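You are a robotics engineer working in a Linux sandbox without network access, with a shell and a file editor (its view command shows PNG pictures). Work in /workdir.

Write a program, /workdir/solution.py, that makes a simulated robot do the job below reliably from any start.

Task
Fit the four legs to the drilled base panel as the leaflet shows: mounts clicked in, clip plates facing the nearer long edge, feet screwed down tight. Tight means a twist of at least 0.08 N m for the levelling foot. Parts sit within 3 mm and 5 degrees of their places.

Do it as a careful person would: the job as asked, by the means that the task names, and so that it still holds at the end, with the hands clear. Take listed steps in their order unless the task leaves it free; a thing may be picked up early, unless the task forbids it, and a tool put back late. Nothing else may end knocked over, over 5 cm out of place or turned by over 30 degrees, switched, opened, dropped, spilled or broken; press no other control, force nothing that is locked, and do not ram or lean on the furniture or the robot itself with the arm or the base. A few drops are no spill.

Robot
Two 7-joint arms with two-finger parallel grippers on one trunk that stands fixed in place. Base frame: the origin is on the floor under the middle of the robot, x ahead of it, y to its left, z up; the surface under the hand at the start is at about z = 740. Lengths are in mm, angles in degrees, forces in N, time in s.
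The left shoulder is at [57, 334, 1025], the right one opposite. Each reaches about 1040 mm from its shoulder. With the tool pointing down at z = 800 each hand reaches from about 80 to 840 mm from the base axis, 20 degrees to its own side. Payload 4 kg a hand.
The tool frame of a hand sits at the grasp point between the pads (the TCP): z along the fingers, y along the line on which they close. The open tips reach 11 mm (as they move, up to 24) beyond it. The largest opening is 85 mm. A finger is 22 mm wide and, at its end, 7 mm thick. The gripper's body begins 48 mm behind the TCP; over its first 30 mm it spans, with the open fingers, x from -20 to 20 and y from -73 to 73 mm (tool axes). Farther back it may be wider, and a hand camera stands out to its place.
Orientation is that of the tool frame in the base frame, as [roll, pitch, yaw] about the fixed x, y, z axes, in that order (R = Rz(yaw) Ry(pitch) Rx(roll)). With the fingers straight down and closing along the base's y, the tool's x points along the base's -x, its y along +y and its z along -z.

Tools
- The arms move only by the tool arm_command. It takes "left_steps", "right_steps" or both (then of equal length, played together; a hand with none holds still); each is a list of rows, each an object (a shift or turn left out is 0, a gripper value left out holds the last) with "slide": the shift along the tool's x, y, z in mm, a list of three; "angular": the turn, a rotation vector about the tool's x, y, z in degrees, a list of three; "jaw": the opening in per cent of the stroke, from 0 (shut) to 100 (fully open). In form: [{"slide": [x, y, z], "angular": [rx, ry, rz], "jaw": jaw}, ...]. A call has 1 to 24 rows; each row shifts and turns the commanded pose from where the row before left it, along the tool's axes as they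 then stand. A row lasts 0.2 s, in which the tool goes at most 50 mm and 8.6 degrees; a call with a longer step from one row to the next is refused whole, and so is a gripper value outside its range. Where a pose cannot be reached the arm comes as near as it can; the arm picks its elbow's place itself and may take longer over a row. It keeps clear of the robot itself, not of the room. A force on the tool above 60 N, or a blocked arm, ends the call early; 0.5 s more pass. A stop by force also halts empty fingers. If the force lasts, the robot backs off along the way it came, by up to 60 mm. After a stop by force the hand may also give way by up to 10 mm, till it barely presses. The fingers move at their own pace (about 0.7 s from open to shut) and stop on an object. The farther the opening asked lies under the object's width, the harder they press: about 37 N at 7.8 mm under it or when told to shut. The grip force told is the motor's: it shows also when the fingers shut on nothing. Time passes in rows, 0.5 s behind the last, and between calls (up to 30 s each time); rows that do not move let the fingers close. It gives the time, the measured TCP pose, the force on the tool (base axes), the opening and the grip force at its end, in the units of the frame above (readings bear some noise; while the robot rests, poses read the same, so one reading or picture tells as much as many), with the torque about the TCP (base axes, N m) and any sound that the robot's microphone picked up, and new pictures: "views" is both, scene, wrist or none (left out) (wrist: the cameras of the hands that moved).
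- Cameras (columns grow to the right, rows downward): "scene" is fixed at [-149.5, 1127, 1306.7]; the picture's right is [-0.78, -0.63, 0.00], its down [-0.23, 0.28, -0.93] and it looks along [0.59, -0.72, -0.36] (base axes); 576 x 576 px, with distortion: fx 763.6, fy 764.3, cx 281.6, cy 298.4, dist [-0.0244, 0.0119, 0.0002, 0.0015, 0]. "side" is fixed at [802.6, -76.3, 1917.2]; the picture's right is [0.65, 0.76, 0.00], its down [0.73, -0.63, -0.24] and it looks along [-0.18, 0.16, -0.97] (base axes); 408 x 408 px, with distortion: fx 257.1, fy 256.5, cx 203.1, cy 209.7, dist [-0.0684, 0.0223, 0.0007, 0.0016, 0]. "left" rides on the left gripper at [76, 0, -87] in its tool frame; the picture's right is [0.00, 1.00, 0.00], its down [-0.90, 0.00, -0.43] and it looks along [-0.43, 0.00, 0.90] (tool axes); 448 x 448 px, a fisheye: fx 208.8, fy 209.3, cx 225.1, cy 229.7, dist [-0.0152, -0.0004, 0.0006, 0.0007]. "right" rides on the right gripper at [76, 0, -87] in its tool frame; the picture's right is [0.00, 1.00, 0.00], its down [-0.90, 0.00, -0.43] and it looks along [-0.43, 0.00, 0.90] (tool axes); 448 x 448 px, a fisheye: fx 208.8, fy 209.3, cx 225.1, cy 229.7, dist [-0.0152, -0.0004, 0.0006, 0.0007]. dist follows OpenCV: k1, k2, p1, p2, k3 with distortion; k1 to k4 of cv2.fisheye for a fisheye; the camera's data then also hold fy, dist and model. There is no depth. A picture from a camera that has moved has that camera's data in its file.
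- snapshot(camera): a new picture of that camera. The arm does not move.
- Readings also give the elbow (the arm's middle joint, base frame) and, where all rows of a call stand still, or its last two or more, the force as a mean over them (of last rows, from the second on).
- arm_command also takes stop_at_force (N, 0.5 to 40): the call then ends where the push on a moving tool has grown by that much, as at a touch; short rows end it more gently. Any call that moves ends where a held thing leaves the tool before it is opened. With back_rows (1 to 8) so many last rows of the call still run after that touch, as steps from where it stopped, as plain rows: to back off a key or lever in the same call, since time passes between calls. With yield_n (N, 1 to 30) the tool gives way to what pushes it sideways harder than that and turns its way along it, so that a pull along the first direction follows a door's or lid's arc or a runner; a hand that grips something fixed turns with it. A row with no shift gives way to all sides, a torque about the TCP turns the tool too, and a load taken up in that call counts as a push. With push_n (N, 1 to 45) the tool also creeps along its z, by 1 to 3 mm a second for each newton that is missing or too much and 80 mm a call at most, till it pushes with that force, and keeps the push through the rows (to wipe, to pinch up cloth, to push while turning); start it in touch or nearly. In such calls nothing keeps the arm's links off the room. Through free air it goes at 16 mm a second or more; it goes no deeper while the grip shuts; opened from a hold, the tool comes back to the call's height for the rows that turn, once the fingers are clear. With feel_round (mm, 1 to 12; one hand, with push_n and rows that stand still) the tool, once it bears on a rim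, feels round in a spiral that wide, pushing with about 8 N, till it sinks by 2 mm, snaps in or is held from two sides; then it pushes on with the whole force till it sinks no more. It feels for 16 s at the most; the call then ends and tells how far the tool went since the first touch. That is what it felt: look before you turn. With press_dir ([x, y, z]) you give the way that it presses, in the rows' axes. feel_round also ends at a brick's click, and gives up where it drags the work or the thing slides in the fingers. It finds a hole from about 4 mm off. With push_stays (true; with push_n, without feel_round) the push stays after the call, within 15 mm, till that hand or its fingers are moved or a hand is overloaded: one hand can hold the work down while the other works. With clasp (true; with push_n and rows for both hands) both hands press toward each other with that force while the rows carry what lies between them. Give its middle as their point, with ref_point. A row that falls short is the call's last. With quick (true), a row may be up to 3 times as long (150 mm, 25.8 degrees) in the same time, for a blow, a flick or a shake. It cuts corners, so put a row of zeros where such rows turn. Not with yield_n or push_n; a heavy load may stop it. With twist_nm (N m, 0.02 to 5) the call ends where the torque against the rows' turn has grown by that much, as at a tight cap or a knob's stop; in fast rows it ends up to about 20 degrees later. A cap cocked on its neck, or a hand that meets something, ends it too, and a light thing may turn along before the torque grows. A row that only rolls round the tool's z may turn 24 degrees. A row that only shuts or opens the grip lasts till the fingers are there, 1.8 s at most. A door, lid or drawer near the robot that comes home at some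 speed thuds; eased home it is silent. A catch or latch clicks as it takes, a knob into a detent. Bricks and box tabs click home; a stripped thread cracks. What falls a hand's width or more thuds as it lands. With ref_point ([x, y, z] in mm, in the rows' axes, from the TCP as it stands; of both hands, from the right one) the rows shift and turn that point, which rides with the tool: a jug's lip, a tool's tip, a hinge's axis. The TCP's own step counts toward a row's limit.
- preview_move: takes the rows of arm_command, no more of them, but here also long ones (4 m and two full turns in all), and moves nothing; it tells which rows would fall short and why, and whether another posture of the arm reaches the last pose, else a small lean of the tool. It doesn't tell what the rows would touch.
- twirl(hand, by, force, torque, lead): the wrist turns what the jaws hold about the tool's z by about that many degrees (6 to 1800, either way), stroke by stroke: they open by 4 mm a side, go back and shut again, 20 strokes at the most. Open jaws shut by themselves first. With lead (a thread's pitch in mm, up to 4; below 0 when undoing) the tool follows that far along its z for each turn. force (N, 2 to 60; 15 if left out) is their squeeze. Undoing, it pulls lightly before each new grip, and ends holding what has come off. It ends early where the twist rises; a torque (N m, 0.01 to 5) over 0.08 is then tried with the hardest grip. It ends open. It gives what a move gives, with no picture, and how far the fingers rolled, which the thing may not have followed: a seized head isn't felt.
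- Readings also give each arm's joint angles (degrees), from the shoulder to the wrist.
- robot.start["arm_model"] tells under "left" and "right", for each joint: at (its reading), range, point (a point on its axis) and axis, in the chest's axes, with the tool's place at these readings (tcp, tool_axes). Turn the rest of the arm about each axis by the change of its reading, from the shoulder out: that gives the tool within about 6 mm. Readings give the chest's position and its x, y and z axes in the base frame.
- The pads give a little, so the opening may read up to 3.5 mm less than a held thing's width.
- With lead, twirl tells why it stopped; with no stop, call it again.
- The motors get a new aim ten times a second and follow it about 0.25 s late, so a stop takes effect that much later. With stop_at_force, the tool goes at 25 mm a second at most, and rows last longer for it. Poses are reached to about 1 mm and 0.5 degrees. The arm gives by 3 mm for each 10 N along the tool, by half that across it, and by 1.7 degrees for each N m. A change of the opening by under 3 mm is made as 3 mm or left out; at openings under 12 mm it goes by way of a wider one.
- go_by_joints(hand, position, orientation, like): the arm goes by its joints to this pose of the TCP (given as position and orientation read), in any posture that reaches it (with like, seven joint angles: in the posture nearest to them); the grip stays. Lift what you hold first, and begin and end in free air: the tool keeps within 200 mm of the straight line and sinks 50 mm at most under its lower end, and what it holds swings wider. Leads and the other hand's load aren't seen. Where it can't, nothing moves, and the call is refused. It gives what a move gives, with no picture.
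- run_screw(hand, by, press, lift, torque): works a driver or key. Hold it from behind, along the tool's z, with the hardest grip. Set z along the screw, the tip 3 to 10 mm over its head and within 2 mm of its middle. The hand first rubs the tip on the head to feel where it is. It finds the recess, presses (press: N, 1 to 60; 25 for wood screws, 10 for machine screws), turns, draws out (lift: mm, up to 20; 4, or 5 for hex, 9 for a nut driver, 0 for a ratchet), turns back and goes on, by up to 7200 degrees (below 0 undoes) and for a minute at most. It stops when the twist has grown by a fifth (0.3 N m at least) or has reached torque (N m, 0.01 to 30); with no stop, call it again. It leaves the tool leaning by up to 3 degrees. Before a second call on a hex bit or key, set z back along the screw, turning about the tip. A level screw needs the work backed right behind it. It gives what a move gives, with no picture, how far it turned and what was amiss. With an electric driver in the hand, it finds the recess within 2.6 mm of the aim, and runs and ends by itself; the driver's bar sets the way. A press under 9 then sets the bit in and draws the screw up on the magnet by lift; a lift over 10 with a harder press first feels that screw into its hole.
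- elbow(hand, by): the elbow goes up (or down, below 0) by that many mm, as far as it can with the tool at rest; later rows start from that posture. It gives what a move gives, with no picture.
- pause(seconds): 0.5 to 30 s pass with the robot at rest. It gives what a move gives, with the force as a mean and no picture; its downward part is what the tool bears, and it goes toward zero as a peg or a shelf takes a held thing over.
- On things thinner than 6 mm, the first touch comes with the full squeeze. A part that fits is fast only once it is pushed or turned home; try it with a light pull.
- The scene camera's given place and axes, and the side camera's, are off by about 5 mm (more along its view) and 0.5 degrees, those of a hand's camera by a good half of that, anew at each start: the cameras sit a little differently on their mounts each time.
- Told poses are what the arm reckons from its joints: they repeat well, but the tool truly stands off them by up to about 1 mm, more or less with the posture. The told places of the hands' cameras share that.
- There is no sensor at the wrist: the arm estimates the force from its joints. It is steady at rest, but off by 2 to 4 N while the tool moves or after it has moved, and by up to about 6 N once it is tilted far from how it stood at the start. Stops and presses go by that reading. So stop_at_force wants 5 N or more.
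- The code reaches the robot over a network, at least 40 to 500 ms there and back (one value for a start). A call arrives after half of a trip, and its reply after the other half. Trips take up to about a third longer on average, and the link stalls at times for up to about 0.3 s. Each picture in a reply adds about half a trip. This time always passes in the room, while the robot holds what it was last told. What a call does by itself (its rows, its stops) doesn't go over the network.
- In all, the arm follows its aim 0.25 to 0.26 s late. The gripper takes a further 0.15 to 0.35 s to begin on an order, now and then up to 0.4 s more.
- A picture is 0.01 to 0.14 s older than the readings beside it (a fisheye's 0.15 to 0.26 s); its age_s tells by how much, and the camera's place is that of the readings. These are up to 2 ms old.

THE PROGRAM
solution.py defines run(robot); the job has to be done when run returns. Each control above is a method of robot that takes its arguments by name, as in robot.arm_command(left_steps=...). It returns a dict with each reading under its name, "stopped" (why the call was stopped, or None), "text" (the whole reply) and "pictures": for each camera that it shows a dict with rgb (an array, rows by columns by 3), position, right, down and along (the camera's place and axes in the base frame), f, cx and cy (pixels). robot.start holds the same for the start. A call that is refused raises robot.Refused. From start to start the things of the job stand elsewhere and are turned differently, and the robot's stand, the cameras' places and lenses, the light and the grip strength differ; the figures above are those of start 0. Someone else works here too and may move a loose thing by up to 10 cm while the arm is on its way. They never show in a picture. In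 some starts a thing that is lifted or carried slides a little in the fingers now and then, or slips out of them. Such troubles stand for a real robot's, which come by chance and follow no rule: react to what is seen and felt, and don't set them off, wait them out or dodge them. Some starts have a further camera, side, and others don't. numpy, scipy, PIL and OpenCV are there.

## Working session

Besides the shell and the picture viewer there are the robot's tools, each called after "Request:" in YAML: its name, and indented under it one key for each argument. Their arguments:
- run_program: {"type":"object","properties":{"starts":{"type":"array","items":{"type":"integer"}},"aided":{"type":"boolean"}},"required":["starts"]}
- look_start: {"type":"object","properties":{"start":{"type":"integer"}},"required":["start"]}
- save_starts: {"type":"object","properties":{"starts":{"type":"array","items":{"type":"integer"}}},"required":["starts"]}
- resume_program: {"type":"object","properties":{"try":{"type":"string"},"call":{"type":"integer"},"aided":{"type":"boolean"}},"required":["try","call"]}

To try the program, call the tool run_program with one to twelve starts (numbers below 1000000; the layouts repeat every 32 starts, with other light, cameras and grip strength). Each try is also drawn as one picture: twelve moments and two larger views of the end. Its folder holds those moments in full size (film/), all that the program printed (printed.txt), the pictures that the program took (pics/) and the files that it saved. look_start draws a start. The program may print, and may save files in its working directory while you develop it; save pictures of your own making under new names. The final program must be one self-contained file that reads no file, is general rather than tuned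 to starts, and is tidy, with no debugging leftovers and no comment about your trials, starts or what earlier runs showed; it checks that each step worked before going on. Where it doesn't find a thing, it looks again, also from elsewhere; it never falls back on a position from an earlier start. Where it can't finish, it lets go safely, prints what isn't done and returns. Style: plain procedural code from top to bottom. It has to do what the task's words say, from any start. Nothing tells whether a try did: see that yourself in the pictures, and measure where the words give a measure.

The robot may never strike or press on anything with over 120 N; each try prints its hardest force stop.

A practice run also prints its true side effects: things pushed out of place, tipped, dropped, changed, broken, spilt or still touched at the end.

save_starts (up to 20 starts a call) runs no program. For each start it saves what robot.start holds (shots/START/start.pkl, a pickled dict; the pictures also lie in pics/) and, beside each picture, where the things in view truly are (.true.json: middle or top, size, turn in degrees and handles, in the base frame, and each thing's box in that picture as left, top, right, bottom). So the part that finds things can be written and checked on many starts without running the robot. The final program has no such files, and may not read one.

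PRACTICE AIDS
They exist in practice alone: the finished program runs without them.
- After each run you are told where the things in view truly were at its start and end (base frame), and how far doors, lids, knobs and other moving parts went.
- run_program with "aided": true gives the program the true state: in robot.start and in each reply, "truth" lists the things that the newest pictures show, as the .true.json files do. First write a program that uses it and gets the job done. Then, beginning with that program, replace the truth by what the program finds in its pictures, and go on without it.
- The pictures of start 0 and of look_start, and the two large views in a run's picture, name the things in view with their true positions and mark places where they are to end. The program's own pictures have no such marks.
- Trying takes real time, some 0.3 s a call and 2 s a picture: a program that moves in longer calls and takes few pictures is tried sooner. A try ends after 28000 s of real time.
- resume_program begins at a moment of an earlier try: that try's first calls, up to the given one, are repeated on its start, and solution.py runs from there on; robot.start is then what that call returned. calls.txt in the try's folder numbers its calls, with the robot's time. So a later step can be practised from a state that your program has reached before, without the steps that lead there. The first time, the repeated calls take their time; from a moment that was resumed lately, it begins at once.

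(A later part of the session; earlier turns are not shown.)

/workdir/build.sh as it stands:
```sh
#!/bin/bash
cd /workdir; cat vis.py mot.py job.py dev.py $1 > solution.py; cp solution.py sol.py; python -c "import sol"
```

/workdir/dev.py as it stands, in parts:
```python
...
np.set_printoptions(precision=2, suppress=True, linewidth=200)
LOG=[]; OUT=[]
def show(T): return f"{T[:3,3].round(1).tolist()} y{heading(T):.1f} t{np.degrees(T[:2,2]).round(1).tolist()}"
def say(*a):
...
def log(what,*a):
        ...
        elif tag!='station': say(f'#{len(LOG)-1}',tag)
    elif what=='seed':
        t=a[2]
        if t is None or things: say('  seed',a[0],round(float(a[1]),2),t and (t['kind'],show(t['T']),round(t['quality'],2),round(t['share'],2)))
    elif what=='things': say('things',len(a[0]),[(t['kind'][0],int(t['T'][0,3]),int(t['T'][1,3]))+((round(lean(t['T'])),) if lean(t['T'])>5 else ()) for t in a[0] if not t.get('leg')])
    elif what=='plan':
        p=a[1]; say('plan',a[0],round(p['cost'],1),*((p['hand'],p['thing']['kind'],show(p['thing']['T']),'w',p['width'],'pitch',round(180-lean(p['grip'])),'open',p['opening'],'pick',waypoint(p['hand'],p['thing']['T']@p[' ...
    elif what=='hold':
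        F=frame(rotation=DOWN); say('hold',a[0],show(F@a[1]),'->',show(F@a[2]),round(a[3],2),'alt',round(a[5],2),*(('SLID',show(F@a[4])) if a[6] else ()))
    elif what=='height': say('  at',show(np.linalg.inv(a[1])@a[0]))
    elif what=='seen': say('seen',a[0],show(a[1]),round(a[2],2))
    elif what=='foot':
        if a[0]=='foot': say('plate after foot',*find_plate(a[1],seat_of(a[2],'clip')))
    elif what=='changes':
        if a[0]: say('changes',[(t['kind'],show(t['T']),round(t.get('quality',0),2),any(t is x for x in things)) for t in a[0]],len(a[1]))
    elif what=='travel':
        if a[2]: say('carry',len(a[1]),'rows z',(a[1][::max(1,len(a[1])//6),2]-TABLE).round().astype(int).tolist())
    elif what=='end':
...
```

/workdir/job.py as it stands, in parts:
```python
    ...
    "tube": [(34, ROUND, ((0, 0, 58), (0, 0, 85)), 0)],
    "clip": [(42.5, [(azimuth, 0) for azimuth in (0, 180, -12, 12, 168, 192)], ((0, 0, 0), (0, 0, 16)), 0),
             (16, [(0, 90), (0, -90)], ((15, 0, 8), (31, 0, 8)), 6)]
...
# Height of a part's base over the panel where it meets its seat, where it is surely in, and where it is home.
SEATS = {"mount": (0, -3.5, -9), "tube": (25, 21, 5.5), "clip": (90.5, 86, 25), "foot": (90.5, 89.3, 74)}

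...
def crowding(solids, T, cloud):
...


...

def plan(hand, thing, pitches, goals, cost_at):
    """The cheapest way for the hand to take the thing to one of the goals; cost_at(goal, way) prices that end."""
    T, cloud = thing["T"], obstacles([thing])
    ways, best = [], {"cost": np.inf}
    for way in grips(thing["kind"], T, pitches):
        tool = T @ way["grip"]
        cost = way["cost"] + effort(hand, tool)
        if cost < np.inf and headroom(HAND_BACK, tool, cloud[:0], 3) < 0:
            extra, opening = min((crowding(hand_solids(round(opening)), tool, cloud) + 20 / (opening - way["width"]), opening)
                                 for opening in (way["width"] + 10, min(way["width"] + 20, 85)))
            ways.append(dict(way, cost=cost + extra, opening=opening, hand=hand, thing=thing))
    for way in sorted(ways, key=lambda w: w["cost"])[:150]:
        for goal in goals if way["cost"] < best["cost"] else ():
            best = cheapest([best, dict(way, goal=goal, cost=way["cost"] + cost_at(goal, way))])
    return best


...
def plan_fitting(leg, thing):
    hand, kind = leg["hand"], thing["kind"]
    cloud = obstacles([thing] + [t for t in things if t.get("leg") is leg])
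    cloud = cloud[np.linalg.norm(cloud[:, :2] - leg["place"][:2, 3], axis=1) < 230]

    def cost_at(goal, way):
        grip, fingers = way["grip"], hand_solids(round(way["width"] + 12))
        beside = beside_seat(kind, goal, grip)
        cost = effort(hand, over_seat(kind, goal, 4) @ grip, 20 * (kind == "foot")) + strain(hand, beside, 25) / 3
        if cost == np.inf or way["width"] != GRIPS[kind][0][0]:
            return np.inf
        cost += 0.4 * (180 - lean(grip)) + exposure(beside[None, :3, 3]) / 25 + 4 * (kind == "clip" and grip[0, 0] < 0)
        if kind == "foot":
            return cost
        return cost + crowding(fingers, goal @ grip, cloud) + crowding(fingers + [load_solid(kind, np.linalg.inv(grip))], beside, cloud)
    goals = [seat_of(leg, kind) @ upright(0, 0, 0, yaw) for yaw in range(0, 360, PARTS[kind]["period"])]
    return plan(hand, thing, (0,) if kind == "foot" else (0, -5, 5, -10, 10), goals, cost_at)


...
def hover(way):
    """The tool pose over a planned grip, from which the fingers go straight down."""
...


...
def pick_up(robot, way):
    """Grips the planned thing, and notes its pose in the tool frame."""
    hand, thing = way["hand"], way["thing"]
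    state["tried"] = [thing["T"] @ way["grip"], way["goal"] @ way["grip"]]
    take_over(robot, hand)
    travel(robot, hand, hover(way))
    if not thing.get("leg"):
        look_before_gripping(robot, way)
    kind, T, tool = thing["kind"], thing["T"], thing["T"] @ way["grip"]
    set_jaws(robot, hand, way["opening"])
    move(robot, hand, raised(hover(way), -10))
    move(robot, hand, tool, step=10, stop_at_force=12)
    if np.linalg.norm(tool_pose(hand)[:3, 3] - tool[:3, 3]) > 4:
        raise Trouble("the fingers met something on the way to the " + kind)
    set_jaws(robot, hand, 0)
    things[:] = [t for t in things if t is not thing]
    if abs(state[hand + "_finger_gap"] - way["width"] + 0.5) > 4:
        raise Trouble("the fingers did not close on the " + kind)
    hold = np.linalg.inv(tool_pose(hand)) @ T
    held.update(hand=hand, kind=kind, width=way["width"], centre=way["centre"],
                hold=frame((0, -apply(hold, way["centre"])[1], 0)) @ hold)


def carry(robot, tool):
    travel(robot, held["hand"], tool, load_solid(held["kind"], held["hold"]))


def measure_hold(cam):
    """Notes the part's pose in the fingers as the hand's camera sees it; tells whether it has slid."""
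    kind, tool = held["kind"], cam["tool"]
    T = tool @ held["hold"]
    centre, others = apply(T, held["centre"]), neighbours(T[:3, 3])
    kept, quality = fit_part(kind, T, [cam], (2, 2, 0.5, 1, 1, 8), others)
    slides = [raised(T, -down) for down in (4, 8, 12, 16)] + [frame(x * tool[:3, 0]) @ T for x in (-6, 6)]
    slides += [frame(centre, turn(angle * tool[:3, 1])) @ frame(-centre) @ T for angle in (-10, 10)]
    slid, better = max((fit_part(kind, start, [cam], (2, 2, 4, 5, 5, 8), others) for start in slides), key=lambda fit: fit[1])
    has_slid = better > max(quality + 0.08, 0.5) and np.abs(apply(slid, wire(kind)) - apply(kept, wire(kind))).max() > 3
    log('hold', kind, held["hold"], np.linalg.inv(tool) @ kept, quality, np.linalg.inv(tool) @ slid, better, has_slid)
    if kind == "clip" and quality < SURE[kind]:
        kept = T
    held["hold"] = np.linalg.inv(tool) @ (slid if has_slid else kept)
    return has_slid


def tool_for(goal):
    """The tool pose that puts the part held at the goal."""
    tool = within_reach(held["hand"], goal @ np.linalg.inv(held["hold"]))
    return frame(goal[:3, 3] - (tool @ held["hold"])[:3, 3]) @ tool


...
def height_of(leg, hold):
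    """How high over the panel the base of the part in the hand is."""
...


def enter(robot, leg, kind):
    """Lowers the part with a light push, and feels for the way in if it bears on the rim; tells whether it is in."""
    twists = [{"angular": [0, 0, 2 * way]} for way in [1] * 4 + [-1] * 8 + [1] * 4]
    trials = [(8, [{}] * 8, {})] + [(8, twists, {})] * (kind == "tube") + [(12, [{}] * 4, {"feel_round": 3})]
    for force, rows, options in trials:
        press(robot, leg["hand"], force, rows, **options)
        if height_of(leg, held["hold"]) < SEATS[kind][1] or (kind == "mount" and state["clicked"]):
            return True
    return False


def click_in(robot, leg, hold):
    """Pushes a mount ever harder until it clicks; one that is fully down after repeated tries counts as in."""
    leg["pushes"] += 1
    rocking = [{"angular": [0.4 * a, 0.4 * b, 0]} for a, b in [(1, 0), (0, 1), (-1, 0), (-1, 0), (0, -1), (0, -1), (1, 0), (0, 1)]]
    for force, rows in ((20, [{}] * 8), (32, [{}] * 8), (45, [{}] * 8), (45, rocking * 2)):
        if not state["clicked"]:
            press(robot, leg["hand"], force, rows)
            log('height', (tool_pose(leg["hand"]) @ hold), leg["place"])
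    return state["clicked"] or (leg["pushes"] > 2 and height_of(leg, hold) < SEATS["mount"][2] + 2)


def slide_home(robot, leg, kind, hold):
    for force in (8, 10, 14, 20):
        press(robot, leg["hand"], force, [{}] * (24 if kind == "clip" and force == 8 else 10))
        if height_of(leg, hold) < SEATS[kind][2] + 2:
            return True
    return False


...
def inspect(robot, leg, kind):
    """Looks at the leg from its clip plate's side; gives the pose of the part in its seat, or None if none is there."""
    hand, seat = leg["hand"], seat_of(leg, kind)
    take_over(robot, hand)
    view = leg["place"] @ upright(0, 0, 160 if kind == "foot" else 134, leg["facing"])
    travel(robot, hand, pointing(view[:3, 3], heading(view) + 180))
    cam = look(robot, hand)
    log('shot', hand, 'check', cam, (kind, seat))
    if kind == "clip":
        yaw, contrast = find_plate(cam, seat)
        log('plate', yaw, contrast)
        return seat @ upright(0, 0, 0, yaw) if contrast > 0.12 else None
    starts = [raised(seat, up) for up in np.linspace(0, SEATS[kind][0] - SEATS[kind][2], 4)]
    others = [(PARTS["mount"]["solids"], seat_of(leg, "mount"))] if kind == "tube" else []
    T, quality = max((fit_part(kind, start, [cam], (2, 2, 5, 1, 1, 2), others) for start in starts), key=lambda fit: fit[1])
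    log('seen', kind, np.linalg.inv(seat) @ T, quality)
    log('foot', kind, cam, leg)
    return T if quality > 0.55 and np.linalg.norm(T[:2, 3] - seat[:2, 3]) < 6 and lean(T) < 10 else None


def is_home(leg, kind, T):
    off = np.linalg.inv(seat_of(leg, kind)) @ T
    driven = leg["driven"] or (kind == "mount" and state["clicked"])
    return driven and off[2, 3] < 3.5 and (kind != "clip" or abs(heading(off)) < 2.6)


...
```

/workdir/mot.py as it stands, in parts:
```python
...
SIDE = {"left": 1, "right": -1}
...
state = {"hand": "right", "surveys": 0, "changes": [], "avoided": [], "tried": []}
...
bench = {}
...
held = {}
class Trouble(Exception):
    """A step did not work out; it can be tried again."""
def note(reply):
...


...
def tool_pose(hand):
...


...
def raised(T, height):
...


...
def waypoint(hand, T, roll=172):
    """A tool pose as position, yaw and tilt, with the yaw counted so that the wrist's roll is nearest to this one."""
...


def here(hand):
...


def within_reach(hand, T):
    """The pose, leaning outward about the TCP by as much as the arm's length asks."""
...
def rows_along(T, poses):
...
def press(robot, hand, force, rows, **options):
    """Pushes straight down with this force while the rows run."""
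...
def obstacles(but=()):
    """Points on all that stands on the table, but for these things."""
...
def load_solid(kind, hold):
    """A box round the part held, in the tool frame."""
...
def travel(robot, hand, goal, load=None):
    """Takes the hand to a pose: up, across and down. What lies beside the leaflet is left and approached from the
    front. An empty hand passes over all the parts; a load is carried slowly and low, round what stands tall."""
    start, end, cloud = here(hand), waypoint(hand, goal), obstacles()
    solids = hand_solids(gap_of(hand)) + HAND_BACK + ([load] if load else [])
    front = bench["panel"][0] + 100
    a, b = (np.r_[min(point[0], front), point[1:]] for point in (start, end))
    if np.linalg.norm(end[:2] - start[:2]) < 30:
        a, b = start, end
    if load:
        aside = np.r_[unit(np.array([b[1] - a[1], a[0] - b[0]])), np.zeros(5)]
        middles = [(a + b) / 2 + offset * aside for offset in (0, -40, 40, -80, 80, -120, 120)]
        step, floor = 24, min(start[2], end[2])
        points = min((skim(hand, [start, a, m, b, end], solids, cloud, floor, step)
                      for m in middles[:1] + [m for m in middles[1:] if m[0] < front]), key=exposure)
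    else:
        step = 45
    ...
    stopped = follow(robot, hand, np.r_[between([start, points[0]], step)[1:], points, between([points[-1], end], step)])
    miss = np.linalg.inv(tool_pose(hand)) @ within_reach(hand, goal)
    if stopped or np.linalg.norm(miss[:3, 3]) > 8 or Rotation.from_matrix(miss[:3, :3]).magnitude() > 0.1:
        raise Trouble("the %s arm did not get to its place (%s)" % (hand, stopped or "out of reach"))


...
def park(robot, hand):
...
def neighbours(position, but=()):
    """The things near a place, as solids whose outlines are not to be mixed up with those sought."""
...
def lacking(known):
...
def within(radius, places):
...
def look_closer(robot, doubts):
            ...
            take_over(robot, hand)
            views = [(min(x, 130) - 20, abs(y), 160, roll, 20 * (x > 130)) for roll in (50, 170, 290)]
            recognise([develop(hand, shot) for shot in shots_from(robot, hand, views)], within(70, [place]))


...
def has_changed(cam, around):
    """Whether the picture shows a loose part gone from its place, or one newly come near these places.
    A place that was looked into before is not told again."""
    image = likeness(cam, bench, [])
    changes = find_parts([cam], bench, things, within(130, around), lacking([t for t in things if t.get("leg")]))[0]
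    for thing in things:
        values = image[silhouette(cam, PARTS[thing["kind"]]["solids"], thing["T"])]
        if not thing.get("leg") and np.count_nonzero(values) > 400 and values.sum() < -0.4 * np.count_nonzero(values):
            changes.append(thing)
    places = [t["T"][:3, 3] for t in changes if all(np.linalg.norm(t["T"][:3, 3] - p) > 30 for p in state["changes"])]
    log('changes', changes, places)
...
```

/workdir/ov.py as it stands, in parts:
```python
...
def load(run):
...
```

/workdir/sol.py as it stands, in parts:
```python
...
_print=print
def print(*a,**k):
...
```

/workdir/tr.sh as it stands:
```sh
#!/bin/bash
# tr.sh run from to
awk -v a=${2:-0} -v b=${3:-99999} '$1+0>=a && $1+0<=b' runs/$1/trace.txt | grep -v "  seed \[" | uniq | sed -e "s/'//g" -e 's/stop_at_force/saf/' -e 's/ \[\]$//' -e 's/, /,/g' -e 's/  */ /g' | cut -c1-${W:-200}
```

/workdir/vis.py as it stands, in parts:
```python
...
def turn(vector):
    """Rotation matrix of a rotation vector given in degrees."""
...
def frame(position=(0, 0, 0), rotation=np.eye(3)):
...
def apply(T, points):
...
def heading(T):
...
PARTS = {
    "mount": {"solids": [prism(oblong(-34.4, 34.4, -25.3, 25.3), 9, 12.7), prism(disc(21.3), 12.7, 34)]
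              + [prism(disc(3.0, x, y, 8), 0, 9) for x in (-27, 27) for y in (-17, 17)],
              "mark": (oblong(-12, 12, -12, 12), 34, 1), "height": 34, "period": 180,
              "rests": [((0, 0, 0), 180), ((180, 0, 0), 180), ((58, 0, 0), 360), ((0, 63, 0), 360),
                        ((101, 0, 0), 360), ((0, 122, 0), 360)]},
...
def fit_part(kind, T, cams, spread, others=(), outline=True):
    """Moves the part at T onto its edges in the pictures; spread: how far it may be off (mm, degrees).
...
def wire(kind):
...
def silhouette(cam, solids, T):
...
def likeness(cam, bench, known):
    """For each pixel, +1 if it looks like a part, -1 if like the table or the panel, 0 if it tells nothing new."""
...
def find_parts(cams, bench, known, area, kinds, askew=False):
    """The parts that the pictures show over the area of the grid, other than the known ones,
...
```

```bash
cd /workdir && python - <<'E'
import re
j=open('job.py').read()
def rep(s,a,b):
    assert s.count(a)==1,(s.count(a),a)
    return s.replace(a,b)
# clip grip shallower
j=rep(j,'''for azimuth in (0, 180, -12, 12, 168, 192)], ((0, 0, 0), (0, 0, 16)), 0),''','''for azimuth in (0, 180, -12, 12, 168, 192)], ((0, 0, 11), (0, 0, 16)), 0),''')
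j=rep(j,'''SEATS = {"mount": (0, -3.5, -9), "tube": (25, 21, 5.5),''','''SEATS = {"mount": (0, -3.5, -9), "tube": (25, 19.5, 5.5),''')
# own leg is no obstacle for a part in its seat
j=rep(j,'''    T, cloud = thing["T"], obstacles([thing])
    ways, best''','''    T, cloud = thing["T"], obstacles([thing] + parts_of(thing.get("leg")))
    ways, best''')
j=rep(j,'''def plan(hand, thing, pitches''','''def parts_of(leg):
    return [t for t in things if leg and t.get("leg") is leg]


def plan(hand, thing, pitches''')
j=rep(j,'''    cloud = obstacles([thing] + [t for t in things if t.get("leg") is leg])
''','''    cloud = obstacles([thing] + parts_of(leg))
''')
j=rep(j,'''        if kind == "foot":
            return cost
        return cost + crowding(fingers, goal''','''        if kind == "foot" or thing.get("leg"):
            return cost
        return cost + crowding(fingers, goal''')
a=j.index('def measure_hold'); b=j.index('def tool_for')
j=j[:a]+'''def measure_hold(cam):
    """Notes the part's pose in the fingers as the hand's camera sees it; tells whether it has slid."""
    kind, tool = held["kind"], cam["tool"]
    T = tool @ held["hold"]
    centre, others = apply(T, held["centre"]), neighbours(T[:3, 3])

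    def fit(start, spread, doubt):
        pose, quality = fit_part(kind, start, [cam], spread, others)
        return pose, quality - doubt
    fits = [fit(raised(T, -down), (0.5, 0.5, 3, 0.2, 0.2, 1), 0.03 * (down > 0)) for down in (0, 4, 8, 12, 16)]
    if max(quality for _, quality in fits) < 0.55:
        starts = [frame(x * tool[:3, 0]) @ T for x in (-6, 6)]
        starts += [frame(centre, turn(angle * tool[:3, 1])) @ frame(-centre) @ T for angle in (-25, -10, 10, 25)]
        fits += [fit(start, (2, 2, 4, 5, 5, 4), 0.2) for start in starts] + [(T, 0.35)]
    seen, quality = max(fits, key=lambda f: f[1])
    log('hold', kind, held["hold"], np.linalg.inv(tool) @ seen, quality)
    held["hold"] = np.linalg.inv(tool) @ seen
    return np.abs(apply(seen, wire(kind)) - apply(T, wire(kind))).max() > 3


'''+j[b:]
a=j.index('def enter('); b=j.index('def click_in')
j=j[:a]+'''def twisting(hand, angle):
    """Rows that turn the part held about its own upright axis."""
    T = tool_pose(hand)
    base = (T @ held["hold"])[:3, 3]
    return rows_along(T, [frame(base, turn((0, 0, a))) @ frame(-base) @ T for a in np.linspace(0, angle, 5)[1:]])


def enter(robot, leg, kind):
    """Lowers the part with a light push; tells whether it went in. If it bears on the rim, a tube is turned step by
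    step until its square end drops in, and then any part feels round for its seat."""
    hand = leg["hand"]
    way = SIDE[hand] * np.copysign(1, state[hand + "_joint angles"][6])
    twists = [0, 0] + ([-4, 8, -12, 16] + [4.1] * 20) * (kind == "tube")
    for twist, force, options in [(twist, 8, {}) for twist in twists] + [(0, 12, {"feel_round": 3})]:
        press(robot, hand, force, (twisting(hand, way * twist) if twist else [{}] * 4) + [{}] * 4, **options)
        if height_of(leg, held["hold"]) < SEATS[kind][1] or (kind == "mount" and state["clicked"]):
            return True
    return False


'''+j[b:]
j=rep(j,'''    for force in (8, 10, 14, 20):
        press(robot, leg["hand"], force, [{}] * (24 if kind == "clip" and force == 8 else 10))
        if height_of(leg, hold) < SEATS[kind][2] + 2:
            return True
    return False
''','''    """Pushes a tube or a clip down; tells whether it got to the bottom."""
    for force in (8, 10, 14):
        press(robot, leg["hand"], force, [{}] * (24 if kind == "clip" and force == 8 else 10))
        above = height_of(leg, hold) - SEATS[kind][2]
        if above < 1.5:
            break
    return above < 2.5
''')
j=rep(j,'if contrast > 0.12 else','if contrast > 0.35 else')
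j=rep(j,'abs(heading(off)) < 2.6)','abs(heading(off)) < 3.1)')
open('job.py','w').write(j)

m=open('mot.py').read()
m=rep(m,'''            views = [(min(x, 130) - 20,''','''            views = [(np.clip(x, -130, 130) - 20,''')
m=rep(m,'''    """Whether the picture shows a loose part gone from its place, or one newly come near these places.
    A place that was looked into before is not told again."""
    image = likeness(cam, bench, [])
    changes = find_parts([cam], bench, things, within(130, around), lacking([t for t in things if t.get("leg")]))[0]
    for thing in things:
        values = image[silhouette(cam, PARTS[thing["kind"]]["solids"], thing["T"])]
        if not thing.get("leg") and np.count_nonzero(values) > 400 and values.sum() < -0.4 * np.count_nonzero(values):
            changes.append(thing)
    places''','''    """Whether the picture shows a part newly come near these places. A place that was looked into before is not told again."""
    changes = find_parts([cam], bench, things, within(130, around), lacking([t for t in things if t.get("leg")]))[0]
    places''')
open('mot.py','w').write(m)

d=open('dev.py').read()
d=rep(d,'''round(a[3],2),'alt',round(a[5],2),*(('SLID',show(F@a[4])) if a[6] else ()))''','''round(a[3],2))''')
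d=rep(d,'''        h,r,o=a
''','''        h,r,o=a
        if state['time']>CAP: raise RuntimeError('time cap')
''')
d=rep(d,'LOG=[]; OUT=[]','LOG=[]; OUT=[]; CAP=1750')
open('dev.py','w').write(d)
E
cat o1.txt; grep -n "def waypoint" -A8 mot.py | head -12
```

```text
57:def waypoint(hand, T, roll=172):
58-    """A tool pose as position, yaw and tilt, with the yaw counted so that the wrist's roll is nearest to this one."""
59-    axis = np.cross((0, 0, -1), T[:3, 2])
60-    tilt = unit(axis) * np.degrees(np.arctan2(np.linalg.norm(axis), -T[2, 2]))
61-    near = bearing(hand, apply(T, (0, 0, -WRIST))) + SIDE[hand] * roll
62-    return np.r_[T[:3, 3], near + wrap(heading(turn(-tilt) @ T[:3, :3] @ DOWN) - near), tilt]
63-
64-
65-def here(hand):
```

```bash
cd /workdir && cat > x_park.py <<'E'

def _run(robot):
    note(robot.start); log('start',robot)
    bench.update(panel=np.array([604.7,24.7,755,0.1]),fixtures=np.zeros((0,3)))
    ac=robot.arm_command
    def cmd(**k):
        r=ac(**k); _print(len(k['right_steps']),r['right_position'],r['right_orientation'],r['right_joint angles'],r['right_elbow'],[l[:200] for l in r['text'].split('\n') if not l.startswith(('left_','right_','time','chest'))]); return r
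    robot.arm_command=cmd
    _print(state['right_position'],state['right_orientation'],state['right_joint angles'],state['right_elbow'],here('right'))
    _print({k:v for k,v in robot.start.get('arm_model',{}).items() if k=='right'})
    try: park(robot,'right')
    except Trouble as t: _print(t)
E
./build.sh x_park.py; cat o1.txt; python - <<'E'
import pickle
s=pickle.load(open('/workdir/shots/0/start.pkl','rb'))
for j in s['arm_model']['right']['joints'] if isinstance(s['arm_model']['right'],dict) and 'joints' in s['arm_model']['right'] else [s['arm_model']['right']]: print(j)
E
```

```text
{'at': [-11.26, 17.44, -46.02, 88.34, 12.67, 79.57, 144.25], 'range': [[-175.0, 175.0], [-126.0, 126.0], [-175.0, 175.0], [2.0, 145.0], [-175.0, 175.0], [-117.0, 117.0], [-175.0, 175.0]], 'point': [[60.0, -330.0, -128.4], [59.0, -335.3, 0.0], [119.6, -353.8, 200.7], [178.0, -361.0, 402.8], [341.0, -236.0, 366.5], [425.4, -175.0, 347.4], [425.4, -174.8, 180.0]], 'axis': [[0.0, 0.0, 1.0], [0.1952, 0.9808, 0.0], [-0.294, 0.0585, -0.954], [-0.5377, 0.8151, 0.2157], [-0.7984, -0.5744, 0.1805], [-0.584, 0.8117, 0.0], [-0.0004, -0.0004, 1.0]], 'slides': [False, False, False, False, False, False, False], 'tcp': [425.5, -174.8, 37.9], 'tool_axes': [[-1.0, 0.0002, -0.0004], [0.0002, 1.0, 0.0004], [0.0004, 0.0004, -1.0]]}
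```

Request:
resume_program:
  try: "012_start29"
  call: 105

```text
start 29: the program ran to its end; ended at 287 s after 2 calls; force stops 0; side effects: none; picture: runs/013_start29/film.png
truly, at the start (base frame, mm): leg tube middle [634.0, 323.0, 782.0], turned 179.0 degrees; kickboard clip middle [482.0, 439.0, 748.0], turned 178.0 degrees; leg tube middle [557.0, -488.0, 782.0], turned 88.0 degrees; kickboard clip middle [482.0, -414.0, 748.0], turned -103.0 degrees; leg tube middle [723.0, 366.0, 782.0], turned 36.0 degrees; kickboard clip middle [631.0, 436.0, 748.0], turned 68.0 degrees; leg tube middle [663.0, -396.0, 782.0], turned -112.0 degrees; kickboard clip middle [479.0, -309.0, 748.0], turned 68.0 degrees; leg mount middle [466.0, 311.0, 757.0], turned -83.0 degrees; levelling foot middle [859.0, 329.0, 755.0], turned 108.0 degrees; leg mount middle [569.0, -267.0, 757.0], turned -28.0 degrees; levelling foot middle [861.0, -297.0, 755.0], turned 157.0 degrees; leg mount middle [547.0, 321.0, 757.0], turned -90.0 degrees; levelling foot middle [845.0, 435.0, 755.0], turned 78.0 degrees; leg mount middle [740.0, -240.0, 757.0], turned -8.0 degrees; levelling foot middle [737.0, -436.0, 755.0], turned -94.0 degrees
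truly, at the end (base frame, mm): leg tube middle [634.0, 323.0, 782.0], turned 179.0 degrees; kickboard clip middle [482.0, 439.0, 748.0], turned 178.0 degrees; leg tube middle [557.0, -488.0, 782.0], turned 88.0 degrees; kickboard clip middle [482.0, -414.0, 748.0], turned -103.0 degrees; leg tube middle [723.0, 366.0, 782.0], turned 36.0 degrees; kickboard clip middle [631.0, 436.0, 748.0], turned 68.0 degrees; leg tube middle [663.0, -396.0, 782.0], turned -112.0 degrees; kickboard clip middle [479.0, -309.0, 748.0], turned 68.0 degrees; leg mount middle [466.0, 311.0, 757.0], turned -83.0 degrees; levelling foot middle [859.0, 329.0, 755.0], turned 108.0 degrees; leg mount middle [693.0, -130.0, 764.0], turned -90.0 degrees; levelling foot middle [861.0, -297.0, 755.0], turned 157.0 degrees; leg mount middle [547.0, 321.0, 757.0], turned -90.0 degrees; levelling foot middle [845.0, 435.0, 755.0], turned 78.0 degrees; leg mount middle [740.0, -240.0, 757.0], turned -8.0 degrees; levelling foot middle [737.0, -436.0, 755.0], turned -94.0 degrees
[634.2, -587.2, 899.8] [-180.0, -0.1, -134.2] [-25.1, 50.8, -2.2, 54.4, 1.9, 74.9, -111.0] [353.0, -473.0, 1291.0] [ 634.2  -587.2   899.8  -314.2    -0.07    0.07    0.  ]
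{'right': {'at': [-38.54, 33.96, -79.52, 85.5, 33.35, 87.89, 139.71], 'range': [[-175.0, 175.0], [-126.0, 126.0], [-175.0, 175.0], [2.0, 145.0], [-175.0, 175.0], [-117.0, 117.0], [-175.0, 175.0]], 'point': [[60.0, -330.0, -128.4], [56.7, -334.2, 0.0], [144.6, -412.4, 174.5], [233.2, -481.5, 352.5], [388.8, -342.7, 348.4], [469.5, -274.2, 344.6], [469.5, -274.0, 177.2]], 'axis': [[0.0, 0.0, 1.0], [0.623, 0.7822, 0.0], [-0.437, 0.3481, -0.8294], [-0.5246, 0.6504, 0.5493], [-0.7627, -0.6458, 0.0362], [-0.6462, 0.7632, -0.0001], [-0.0005, -0.0003, 1.0]], 'slides': [False, False, False, False, False, False, False], 'tcp': [469.5, -274.0, 35.1], 'tool_axes': [[-1.0, 0.0005, -0.0005], [0.0005, 1.0, 0.0003], [0.0005, 0.0003, -1.0]]}}
24 [433.7, -429.5, 989.7] [179.9, 0.1, 30.8] [-49.8, 20.0, -46.5, 99.9, 15.8, 66.8, 29.6] [145.0, -441.9, 1422.0] ["right joints allow a turn about the tool's z of: [220.0, -200.0]"]
4 [414.5, -414.9, 990.1] [-180.0, 0.0, 46.4] [-54.5, 18.3, -52.8, 103.5, 16.0, 66.0, 42.9] [128.1, -437.9, 1425.9] ["right joints allow a turn about the tool's z of: [230.0, -190.0]"]
```

```bash
cd /workdir && python - <<'E'
def rep(s,a,b):
    assert s.count(a)==1,(s.count(a),a)
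    return s.replace(a,b)
m=open('mot.py').read()
m=rep(m,'''    miss = np.linalg.inv(tool_pose(hand)) @ within_reach(hand, goal)
    if stopped or np.linalg.norm(miss[:3, 3]) > 8 or Rotation.from_matrix(miss[:3, :3]).magnitude() > 0.1:
        raise Trouble("the %s arm did not get to its place (%s)" % (hand, stopped or "out of reach"))
''','''    log('arrived', hand, goal)
    if stopped:
        raise Trouble("the %s arm was stopped on its way (%s)" % (hand, stopped))


def check_arrival(hand, goal):
    miss = np.linalg.inv(tool_pose(hand)) @ within_reach(hand, goal)
    if np.linalg.norm(miss[:3, 3]) > 8 or Rotation.from_matrix(miss[:3, :3]).magnitude() > 0.1:
        raise Trouble("the %s arm did not get to its place" % hand)
''')
open('mot.py','w').write(m)
j=open('job.py').read()
j=rep(j,'''    travel(robot, hand, hover(way))
''','''    travel(robot, hand, hover(way))
    check_arrival(hand, hover(way))
''')
j=rep(j,'''load_solid(held["kind"], held["hold"]))
''','''load_solid(held["kind"], held["hold"]))
    check_arrival(held["hand"], tool)
''')
open('job.py','w').write(j)
d=open('dev.py').read()
d=rep(d,'''    elif what=='height':''','''    elif what=='arrived':
        try: check_arrival(*a)
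        except Trouble: say('SHORT',a[0],waypoint(*a).round(),here(a[0]).round(),state[a[0]+'_joint angles'])
    elif what=='height':''')
open('dev.py','w').write(d)
E
./build.sh; cat o1.txt; pgrep -f t37.py
```

```text
6265
6278
6279
```

```bash
cd /workdir && while pgrep -f t37.py >/dev/null; do sleep 5; done; cat o1.txt
```

```text
88 93 481 s: 1f48 NONE; 4m8 BAD mount d4 l8 q0.80; 32t90 BAD tube d4 l1 q0.73; 33c25 NONE; 96t90P ok d1 l0 q0.83 fp[('tube', 0.56)]
```

Request:
run_program:
  starts: [0,12,17,29,11,10]
  aided: true

```text
start 0: the program ran to its end; ended at 1316 s after 411 calls; force stops 0; side effects: none; picture: runs/014_start0/film.png
truly, at the start (base frame, mm): leg tube middle [746.0, 508.0, 782.0], turned -77.0 degrees; kickboard clip middle [472.0, 449.0, 748.0], turned -113.0 degrees; leg tube middle [789.0, -480.0, 782.0], turned -68.0 degrees; kickboard clip middle [484.0, -354.0, 748.0], turned -98.0 degrees; leg tube middle [703.0, 283.0, 782.0], turned -8.0 degrees; kickboard clip middle [624.0, 424.0, 748.0], turned 88.0 degrees; leg tube middle [697.0, -253.0, 782.0], turned -13.0 degrees; kickboard clip middle [581.0, -355.0, 748.0], turned 111.0 degrees; leg mount middle [465.0, 292.0, 757.0], turned -177.0 degrees; levelling foot middle [716.0, 403.0, 755.0], turned 165.0 degrees; leg mount middle [482.0, -257.0, 757.0], turned -60.0 degrees; levelling foot middle [556.0, -448.0, 755.0], turned -114.0 degrees; leg mount middle [577.0, 311.0, 757.0], turned -119.0 degrees; levelling foot middle [866.0, 255.0, 755.0], turned -106.0 degrees; leg mount middle [592.0, -258.0, 757.0], turned 81.0 degrees; levelling foot middle [672.0, -357.0, 755.0], turned -117.0 degrees
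truly, at the end (base frame, mm): leg tube middle [694.0, 179.0, 804.0], turned 178.0 degrees; kickboard clip middle [512.0, 179.0, 789.0], turned -89.0 degrees; leg tube middle [692.0, -131.0, 804.0], turned -2.0 degrees; kickboard clip middle [510.0, -131.0, 789.0], turned -87.0 degrees; leg tube middle [518.0, 180.0, 804.0], turned -91.0 degrees; kickboard clip middle [700.0, 179.0, 789.0], turned 90.0 degrees; leg tube middle [516.0, -130.0, 804.0], turned 88.0 degrees; kickboard clip middle [698.0, -131.0, 789.0], turned 89.0 degrees; leg mount middle [694.0, 179.0, 764.0], turned -90.0 degrees; levelling foot middle [518.0, 180.0, 845.0], turned -122.0 degrees; leg mount middle [516.0, -130.0, 764.0], turned -90.0 degrees; levelling foot middle [692.0, -131.0, 845.0], turned -119.0 degrees; leg mount middle [518.0, 180.0, 764.0], turned -90.0 degrees; levelling foot middle [694.0, 179.0, 845.0], turned -18.0 degrees; leg mount middle [692.0, -131.0, 764.0], turned 90.0 degrees; levelling foot middle [516.0, -130.0, 845.0], turned 136.0 degrees
near right leg, foot: the foot slid in the fingers
near right leg, foot: things are not where they were
All four legs are fitted.

start 12: the program ran to its end; ended at 1347 s after 422 calls; force stops 0; side effects: none; picture: runs/014_start12/film.png
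truly, at the start (base frame, mm): leg tube middle [575.0, 395.0, 782.0], turned 94.0 degrees; kickboard clip middle [461.0, 403.0, 748.0], turned -115.0 degrees; leg tube middle [578.0, -361.0, 782.0], turned -154.0 degrees; kickboard clip middle [469.0, -376.0, 748.0], turned 76.0 degrees; leg tube middle [624.0, 300.0, 782.0], turned -56.0 degrees; kickboard clip middle [701.0, 387.0, 748.0], turned -60.0 degrees; leg tube middle [690.0, -451.0, 782.0], turned 12.0 degrees; kickboard clip middle [621.0, -262.0, 748.0], turned 34.0 degrees; leg mount middle [516.0, 311.0, 757.0], turned -15.0 degrees; levelling foot middle [511.0, 498.0, 755.0], turned -9.0 degrees; leg mount middle [513.0, -282.0, 757.0], turned -95.0 degrees; levelling foot middle [868.0, -262.0, 755.0], turned -92.0 degrees; leg mount middle [807.0, 380.0, 757.0], turned 97.0 degrees; levelling foot middle [703.0, 518.0, 755.0], turned 150.0 degrees; leg mount middle [826.0, -417.0, 757.0], turned -136.0 degrees; levelling foot middle [763.0, -287.0, 755.0], turned -96.0 degrees
truly, at the end (base frame, mm): leg tube middle [518.0, 181.0, 804.0], turned -2.0 degrees; kickboard clip middle [701.0, 179.0, 789.0], turned 89.0 degrees; leg tube middle [692.0, -130.0, 804.0], turned -92.0 degrees; kickboard clip middle [698.0, -130.0, 789.0], turned 90.0 degrees; leg tube middle [694.0, 180.0, 804.0], turned -92.0 degrees; kickboard clip middle [512.0, 181.0, 789.0], turned -91.0 degrees; leg tube middle [516.0, -129.0, 804.0], turned 178.0 degrees; kickboard clip middle [509.0, -129.0, 789.0], turned -91.0 degrees; leg mount middle [694.0, 180.0, 764.0], turned -90.0 degrees; levelling foot middle [518.0, 181.0, 845.0], turned 21.0 degrees; leg mount middle [692.0, -130.0, 764.0], turned -90.0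 degrees; levelling foot middle [692.0, -130.0, 845.0], turned 142.0 degrees; leg mount middle [518.0, 181.0, 764.0], turned -90.0 degrees; levelling foot middle [694.0, 180.0, 845.0], turned -124.0 degrees; leg mount middle [516.0, -129.0, 764.0], turned 90.0 degrees; levelling foot middle [516.0, -129.0, 845.0], turned 173.0 degrees
far left leg, mount: the part slipped out of the fingers
far left leg, clip: the part slipped out of the fingers
far right leg, foot: things are not where they were
All four legs are fitted.

start 17: the program ran to its end; ended at 1547 s after 514 calls; force stops 1, the hardest at 60 N; side effects: wl tube1 on the floor; wl clip1 on the floor; picture: runs/014_start17/film.png
truly, at the start (base frame, mm): leg tube middle [686.0, 321.0, 782.0], turned -65.0 degrees; kickboard clip middle [475.0, 520.0, 748.0], turned -118.0 degrees; leg tube middle [557.0, -218.0, 782.0], turned -180.0 degrees; kickboard clip middle [497.0, -356.0, 748.0], turned -180.0 degrees; leg tube middle [747.0, 463.0, 782.0], turned 29.0 degrees; kickboard clip middle [649.0, 500.0, 748.0], turned -14.0 degrees; leg tube middle [847.0, -136.0, 782.0], turned 160.0 degrees; kickboard clip middle [578.0, -284.0, 748.0], turned 89.0 degrees; leg mount middle [460.0, 346.0, 757.0], turned -68.0 degrees; levelling foot middle [672.0, 420.0, 755.0], turned 96.0 degrees; leg mount middle [459.0, -224.0, 757.0], turned 109.0 degrees; levelling foot middle [765.0, -403.0, 755.0], turned -76.0 degrees; leg mount middle [578.0, 386.0, 757.0], turned -96.0 degrees; levelling foot middle [821.0, 548.0, 755.0], turned -46.0 degrees; leg mount middle [575.0, -379.0, 757.0], turned -175.0 degrees; levelling foot middle [786.0, -237.0, 755.0], turned -161.0 degrees
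truly, at the end (base frame, mm): leg tube middle [517.0, 213.0, 806.0], turned -179.0 degrees; kickboard clip middle [511.0, 214.0, 791.0], turned -101.0 degrees; leg tube middle [426.0, -112.0, 17.0], turned -69.0 degrees; kickboard clip middle [267.0, 280.0, 8.0], turned -168.0 degrees; leg tube middle [644.0, 159.0, 780.0], turned 1.0 degrees; kickboard clip middle [637.0, 141.0, 783.0], turned -155.0 degrees; leg tube middle [673.0, 90.0, 782.0], turned -104.0 degrees; kickboard clip middle [693.0, 92.0, 784.0], turned 50.0 degrees; leg mount middle [693.0, 216.0, 767.0], turned 91.0 degrees; levelling foot middle [517.0, 215.0, 847.0], turned 146.0 degrees; leg mount middle [700.0, -94.0, 777.0], turned 91.0 degrees; levelling foot middle [765.0, -403.0, 755.0], turned -76.0 degrees; leg mount middle [518.0, 212.0, 766.0], turned -89.0 degrees; levelling foot middle [821.0, 548.0, 755.0], turned -46.0 degrees; leg mount middle [524.0, -98.0, 775.0], turned -89.0 degrees; levelling foot middle [786.0, -237.0, 755.0], turned -161.0 degrees
near left leg, foot: no foot was found that can be gripped
near left leg, foot: no foot was found that can be gripped
near left leg, foot: no foot was found that can be gripped
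near left leg, foot: no foot was found that can be gripped
near left leg, foot: no foot was found that can be gripped
near left leg, foot: no foot was found that can be gripped
near left leg, foot: no foot was found that can be gripped
near left leg, foot: no foot was found that can be gripped
near left leg, foot: no foot was found that can be gripped
near left leg, foot: no foot was found that can be gripped
near left leg, foot: no foot was found that can be gripped
Not done: foot of the near left leg, foot of the far left leg, foot of the near right leg, foot of the far right leg

start 29: the program ran to its end; ended at 1249 s after 376 calls; force stops 0; side effects: none; picture: runs/014_start29/film.png
truly, at the start (base frame, mm): leg tube middle [634.0, 323.0, 782.0], turned 179.0 degrees; kickboard clip middle [482.0, 439.0, 748.0], turned 178.0 degrees; leg tube middle [557.0, -488.0, 782.0], turned 88.0 degrees; kickboard clip middle [482.0, -414.0, 748.0], turned -103.0 degrees; leg tube middle [723.0, 366.0, 782.0], turned 36.0 degrees; kickboard clip middle [631.0, 436.0, 748.0], turned 68.0 degrees; leg tube middle [663.0, -396.0, 782.0], turned -112.0 degrees; kickboard clip middle [479.0, -309.0, 748.0], turned 68.0 degrees; leg mount middle [466.0, 311.0, 757.0], turned -83.0 degrees; levelling foot middle [859.0, 329.0, 755.0], turned 108.0 degrees; leg mount middle [569.0, -267.0, 757.0], turned -28.0 degrees; levelling foot middle [861.0, -297.0, 755.0], turned 157.0 degrees; leg mount middle [547.0, 321.0, 757.0], turned -90.0 degrees; levelling foot middle [845.0, 435.0, 755.0], turned 78.0 degrees; leg mount middle [740.0, -240.0, 757.0], turned -8.0 degrees; levelling foot middle [737.0, -436.0, 755.0], turned -94.0 degrees
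truly, at the end (base frame, mm): leg tube middle [518.0, 181.0, 804.0], turned -2.0 degrees; kickboard clip middle [512.0, 181.0, 789.0], turned -88.0 degrees; leg tube middle [516.0, -129.0, 804.0], turned 178.0 degrees; kickboard clip middle [510.0, -129.0, 789.0], turned -91.0 degrees; leg tube middle [694.0, 180.0, 804.0], turned -2.0 degrees; kickboard clip middle [700.0, 179.0, 789.0], turned 90.0 degrees; leg tube middle [692.0, -130.0, 804.0], turned -2.0 degrees; kickboard clip middle [698.0, -131.0, 789.0], turned 91.0 degrees; leg mount middle [518.0, 181.0, 764.0], turned 90.0 degrees; levelling foot middle [694.0, 180.0, 845.0], turned -117.0 degrees; leg mount middle [692.0, -130.0, 764.0], turned -90.0 degrees; levelling foot middle [692.0, -130.0, 845.0], turned 6.0 degrees; leg mount middle [694.0, 180.0, 764.0], turned -90.0 degrees; levelling foot middle [518.0, 181.0, 845.0], turned 151.0 degrees; leg mount middle [516.0, -129.0, 764.0], turned 90.0 degrees; levelling foot middle [516.0, -129.0, 845.0], turned -141.0 degrees
All four legs are fitted.

start 11: the program ran to its end; ended at 1363 s after 392 calls; force stops 0; side effects: none; picture: runs/014_start11/film.png
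truly, at the start (base frame, mm): leg tube middle [643.0, 383.0, 782.0], turned -158.0 degrees; kickboard clip middle [453.0, 385.0, 748.0], turned -95.0 degrees; leg tube middle [743.0, -346.0, 782.0], turned 69.0 degrees; kickboard clip middle [456.0, -379.0, 748.0], turned -80.0 degrees; leg tube middle [683.0, 297.0, 782.0], turned -29.0 degrees; kickboard clip middle [470.0, 283.0, 748.0], turned -84.0 degrees; leg tube middle [686.0, -290.0, 782.0], turned 99.0 degrees; kickboard clip middle [543.0, -385.0, 748.0], turned 105.0 degrees; leg mount middle [475.0, 517.0, 757.0], turned -161.0 degrees; levelling foot middle [882.0, 307.0, 755.0], turned 178.0 degrees; leg mount middle [462.0, -260.0, 757.0], turned -75.0 degrees; levelling foot middle [659.0, -364.0, 755.0], turned 133.0 degrees; leg mount middle [762.0, 340.0, 757.0], turned 103.0 degrees; levelling foot middle [560.0, 397.0, 755.0], turned -3.0 degrees; leg mount middle [567.0, -284.0, 757.0], turned -81.0 degrees; levelling foot middle [860.0, -294.0, 755.0], turned 169.0 degrees
truly, at the end (base frame, mm): leg tube middle [694.0, 180.0, 804.0], turned 178.0 degrees; kickboard clip middle [700.0, 180.0, 789.0], turned 91.0 degrees; leg tube middle [693.0, -130.0, 804.0], turned 178.0 degrees; kickboard clip middle [511.0, -129.0, 789.0], turned -90.0 degrees; leg tube middle [518.0, 180.0, 804.0], turned -92.0 degrees; kickboard clip middle [511.0, 180.0, 789.0], turned -90.0 degrees; leg tube middle [517.0, -130.0, 804.0], turned -92.0 degrees; kickboard clip middle [699.0, -130.0, 789.0], turned 90.0 degrees; leg mount middle [694.0, 180.0, 764.0], turned -90.0 degrees; levelling foot middle [694.0, 180.0, 845.0], turned -45.0 degrees; leg mount middle [517.0, -130.0, 764.0], turned 90.0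 degrees; levelling foot middle [517.0, -130.0, 845.0], turned 73.0 degrees; leg mount middle [518.0, 180.0, 764.0], turned -90.0 degrees; levelling foot middle [518.0, 180.0, 845.0], turned 57.0 degrees; leg mount middle [693.0, -130.0, 764.0], turned -90.0 degrees; levelling foot middle [693.0, -130.0, 845.0], turned 17.0 degrees
near left leg, clip: the fingers did not close on the clip
All four legs are fitted.

start 10: the program ran to its end; ended at 1251 s after 371 calls; force stops 0; side effects: none; picture: runs/014_start10/film.png
truly, at the start (base frame, mm): leg tube middle [750.0, 340.0, 782.0], turned 3.0 degrees; kickboard clip middle [489.0, 456.0, 748.0], turned -101.0 degrees; leg tube middle [458.0, -485.0, 782.0], turned -30.0 degrees; kickboard clip middle [473.0, -400.0, 748.0], turned 144.0 degrees; leg tube middle [571.0, 502.0, 782.0], turned 41.0 degrees; kickboard clip middle [680.0, 450.0, 748.0], turned -90.0 degrees; leg tube middle [643.0, -289.0, 782.0], turned -94.0 degrees; kickboard clip middle [455.0, -239.0, 748.0], turned 81.0 degrees; leg mount middle [516.0, 333.0, 757.0], turned -29.0 degrees; levelling foot middle [650.0, 328.0, 755.0], turned -133.0 degrees; leg mount middle [556.0, -267.0, 757.0], turned -174.0 degrees; levelling foot middle [708.0, -443.0, 755.0], turned -97.0 degrees; leg mount middle [824.0, 314.0, 757.0], turned -79.0 degrees; levelling foot middle [774.0, 493.0, 755.0], turned 67.0 degrees; leg mount middle [586.0, -455.0, 757.0], turned -126.0 degrees; levelling foot middle [857.0, -378.0, 755.0], turned -73.0 degrees
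truly, at the end (base frame, mm): leg tube middle [694.0, 179.0, 804.0], turned -92.0 degrees; kickboard clip middle [700.0, 179.0, 789.0], turned 89.0 degrees; leg tube middle [692.0, -131.0, 804.0], turned 88.0 degrees; kickboard clip middle [698.0, -130.0, 789.0], turned 89.0 degrees; leg tube middle [518.0, 181.0, 804.0], turned -92.0 degrees; kickboard clip middle [512.0, 180.0, 789.0], turned -91.0 degrees; leg tube middle [516.0, -129.0, 804.0], turned -2.0 degrees; kickboard clip middle [510.0, -129.0, 789.0], turned -92.0 degrees; leg mount middle [694.0, 179.0, 764.0], turned -90.0 degrees; levelling foot middle [518.0, 181.0, 845.0], turned -44.0 degrees; leg mount middle [516.0, -129.0, 764.0], turned 90.0 degrees; levelling foot middle [516.0, -129.0, 845.0], turned -146.0 degrees; leg mount middle [518.0, 181.0, 764.0], turned 90.0 degrees; levelling foot middle [694.0, 179.0, 845.0], turned 142.0 degrees; leg mount middle [692.0, -131.0, 764.0], turned -90.0 degrees; levelling foot middle [692.0, -131.0, 845.0], turned 137.0 degrees
All four legs are fitted.
```

```bash
cd /workdir; grep -n "step foot" runs/014_start17/trace.txt | head -3; grep -h "end wall" runs/014*/trace.txt; t=$(grep "step foot" runs/014_start17/trace.txt | head -1 | awk '{print int($1)}'); W=330 ./tr.sh 014_start17 $t $((t+75))
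```

```text
221: 615.4 step foot near left 0
235: 762.2 step foot near left 1
294: 797.2 step foot near left 2
1316.3 end wall 1701
1251.2 end wall 1591
1362.6 end wall 1691
1346.9 end wall 1665
1547.0 end wall 1891
1248.8 end wall 1579
 615.4 #55 check
 615.4 plate 0.5 0.84248734
 615.4 step foot near left 0
 615.4 plan direct 8.5 left foot [671.9,419.4,739.8] y-3.0 t[0.0,0.0] w 53.5 pitch 0 open 73.5 pick [672. 419. 770. 192. -0. 0. 0.] goal [516. 230. 861. 60. 0. 0. 0.] lean 0
 623.1 #56 pick foot [671.9,419.4,739.8] y-3.0 t[0.0,0.0] -> [672.0,419.6,739.8] y-3.8 t[0.0,0.0] 0.99
 630.6 l {saf: 12} [671.8,419.4,769.9] [-179.9,-0.1,11.3] F [-1.1,-2.3,-0.8] gap 73.9 q4 67.1 q7 -33.5
 632.5 carry 19 rows z [42,42,42,42,42,58,63]
 639.4 #57 aim
 639.4 hold foot [-0.1,0.0,-30.9] y164.9 t[-0.1,-0.1] -> [0.4,0.2,-30.1] y164.9 t[-0.1,-0.1] 1.0
 639.4 seat foot [-0.8 0.5 5.49] 1.0
 642.8 l {saf: 8} [515.7,230.6,879.8] [179.8,0.0,-119.8] F [0.8,-1.8,0.4] gap 53.6 q4 98.2 q7 56.5
 645.0 l {push_n: 8} [516.3,230.0,874.8] [180.0,0.0,-119.8] F [0.1,-2.1,7.3] gap 53.6 q4 98.5 q7 56.2
 645.0 at [0.7,-0.4,88.4] y-134.8 t[0.0,-0.1]
```

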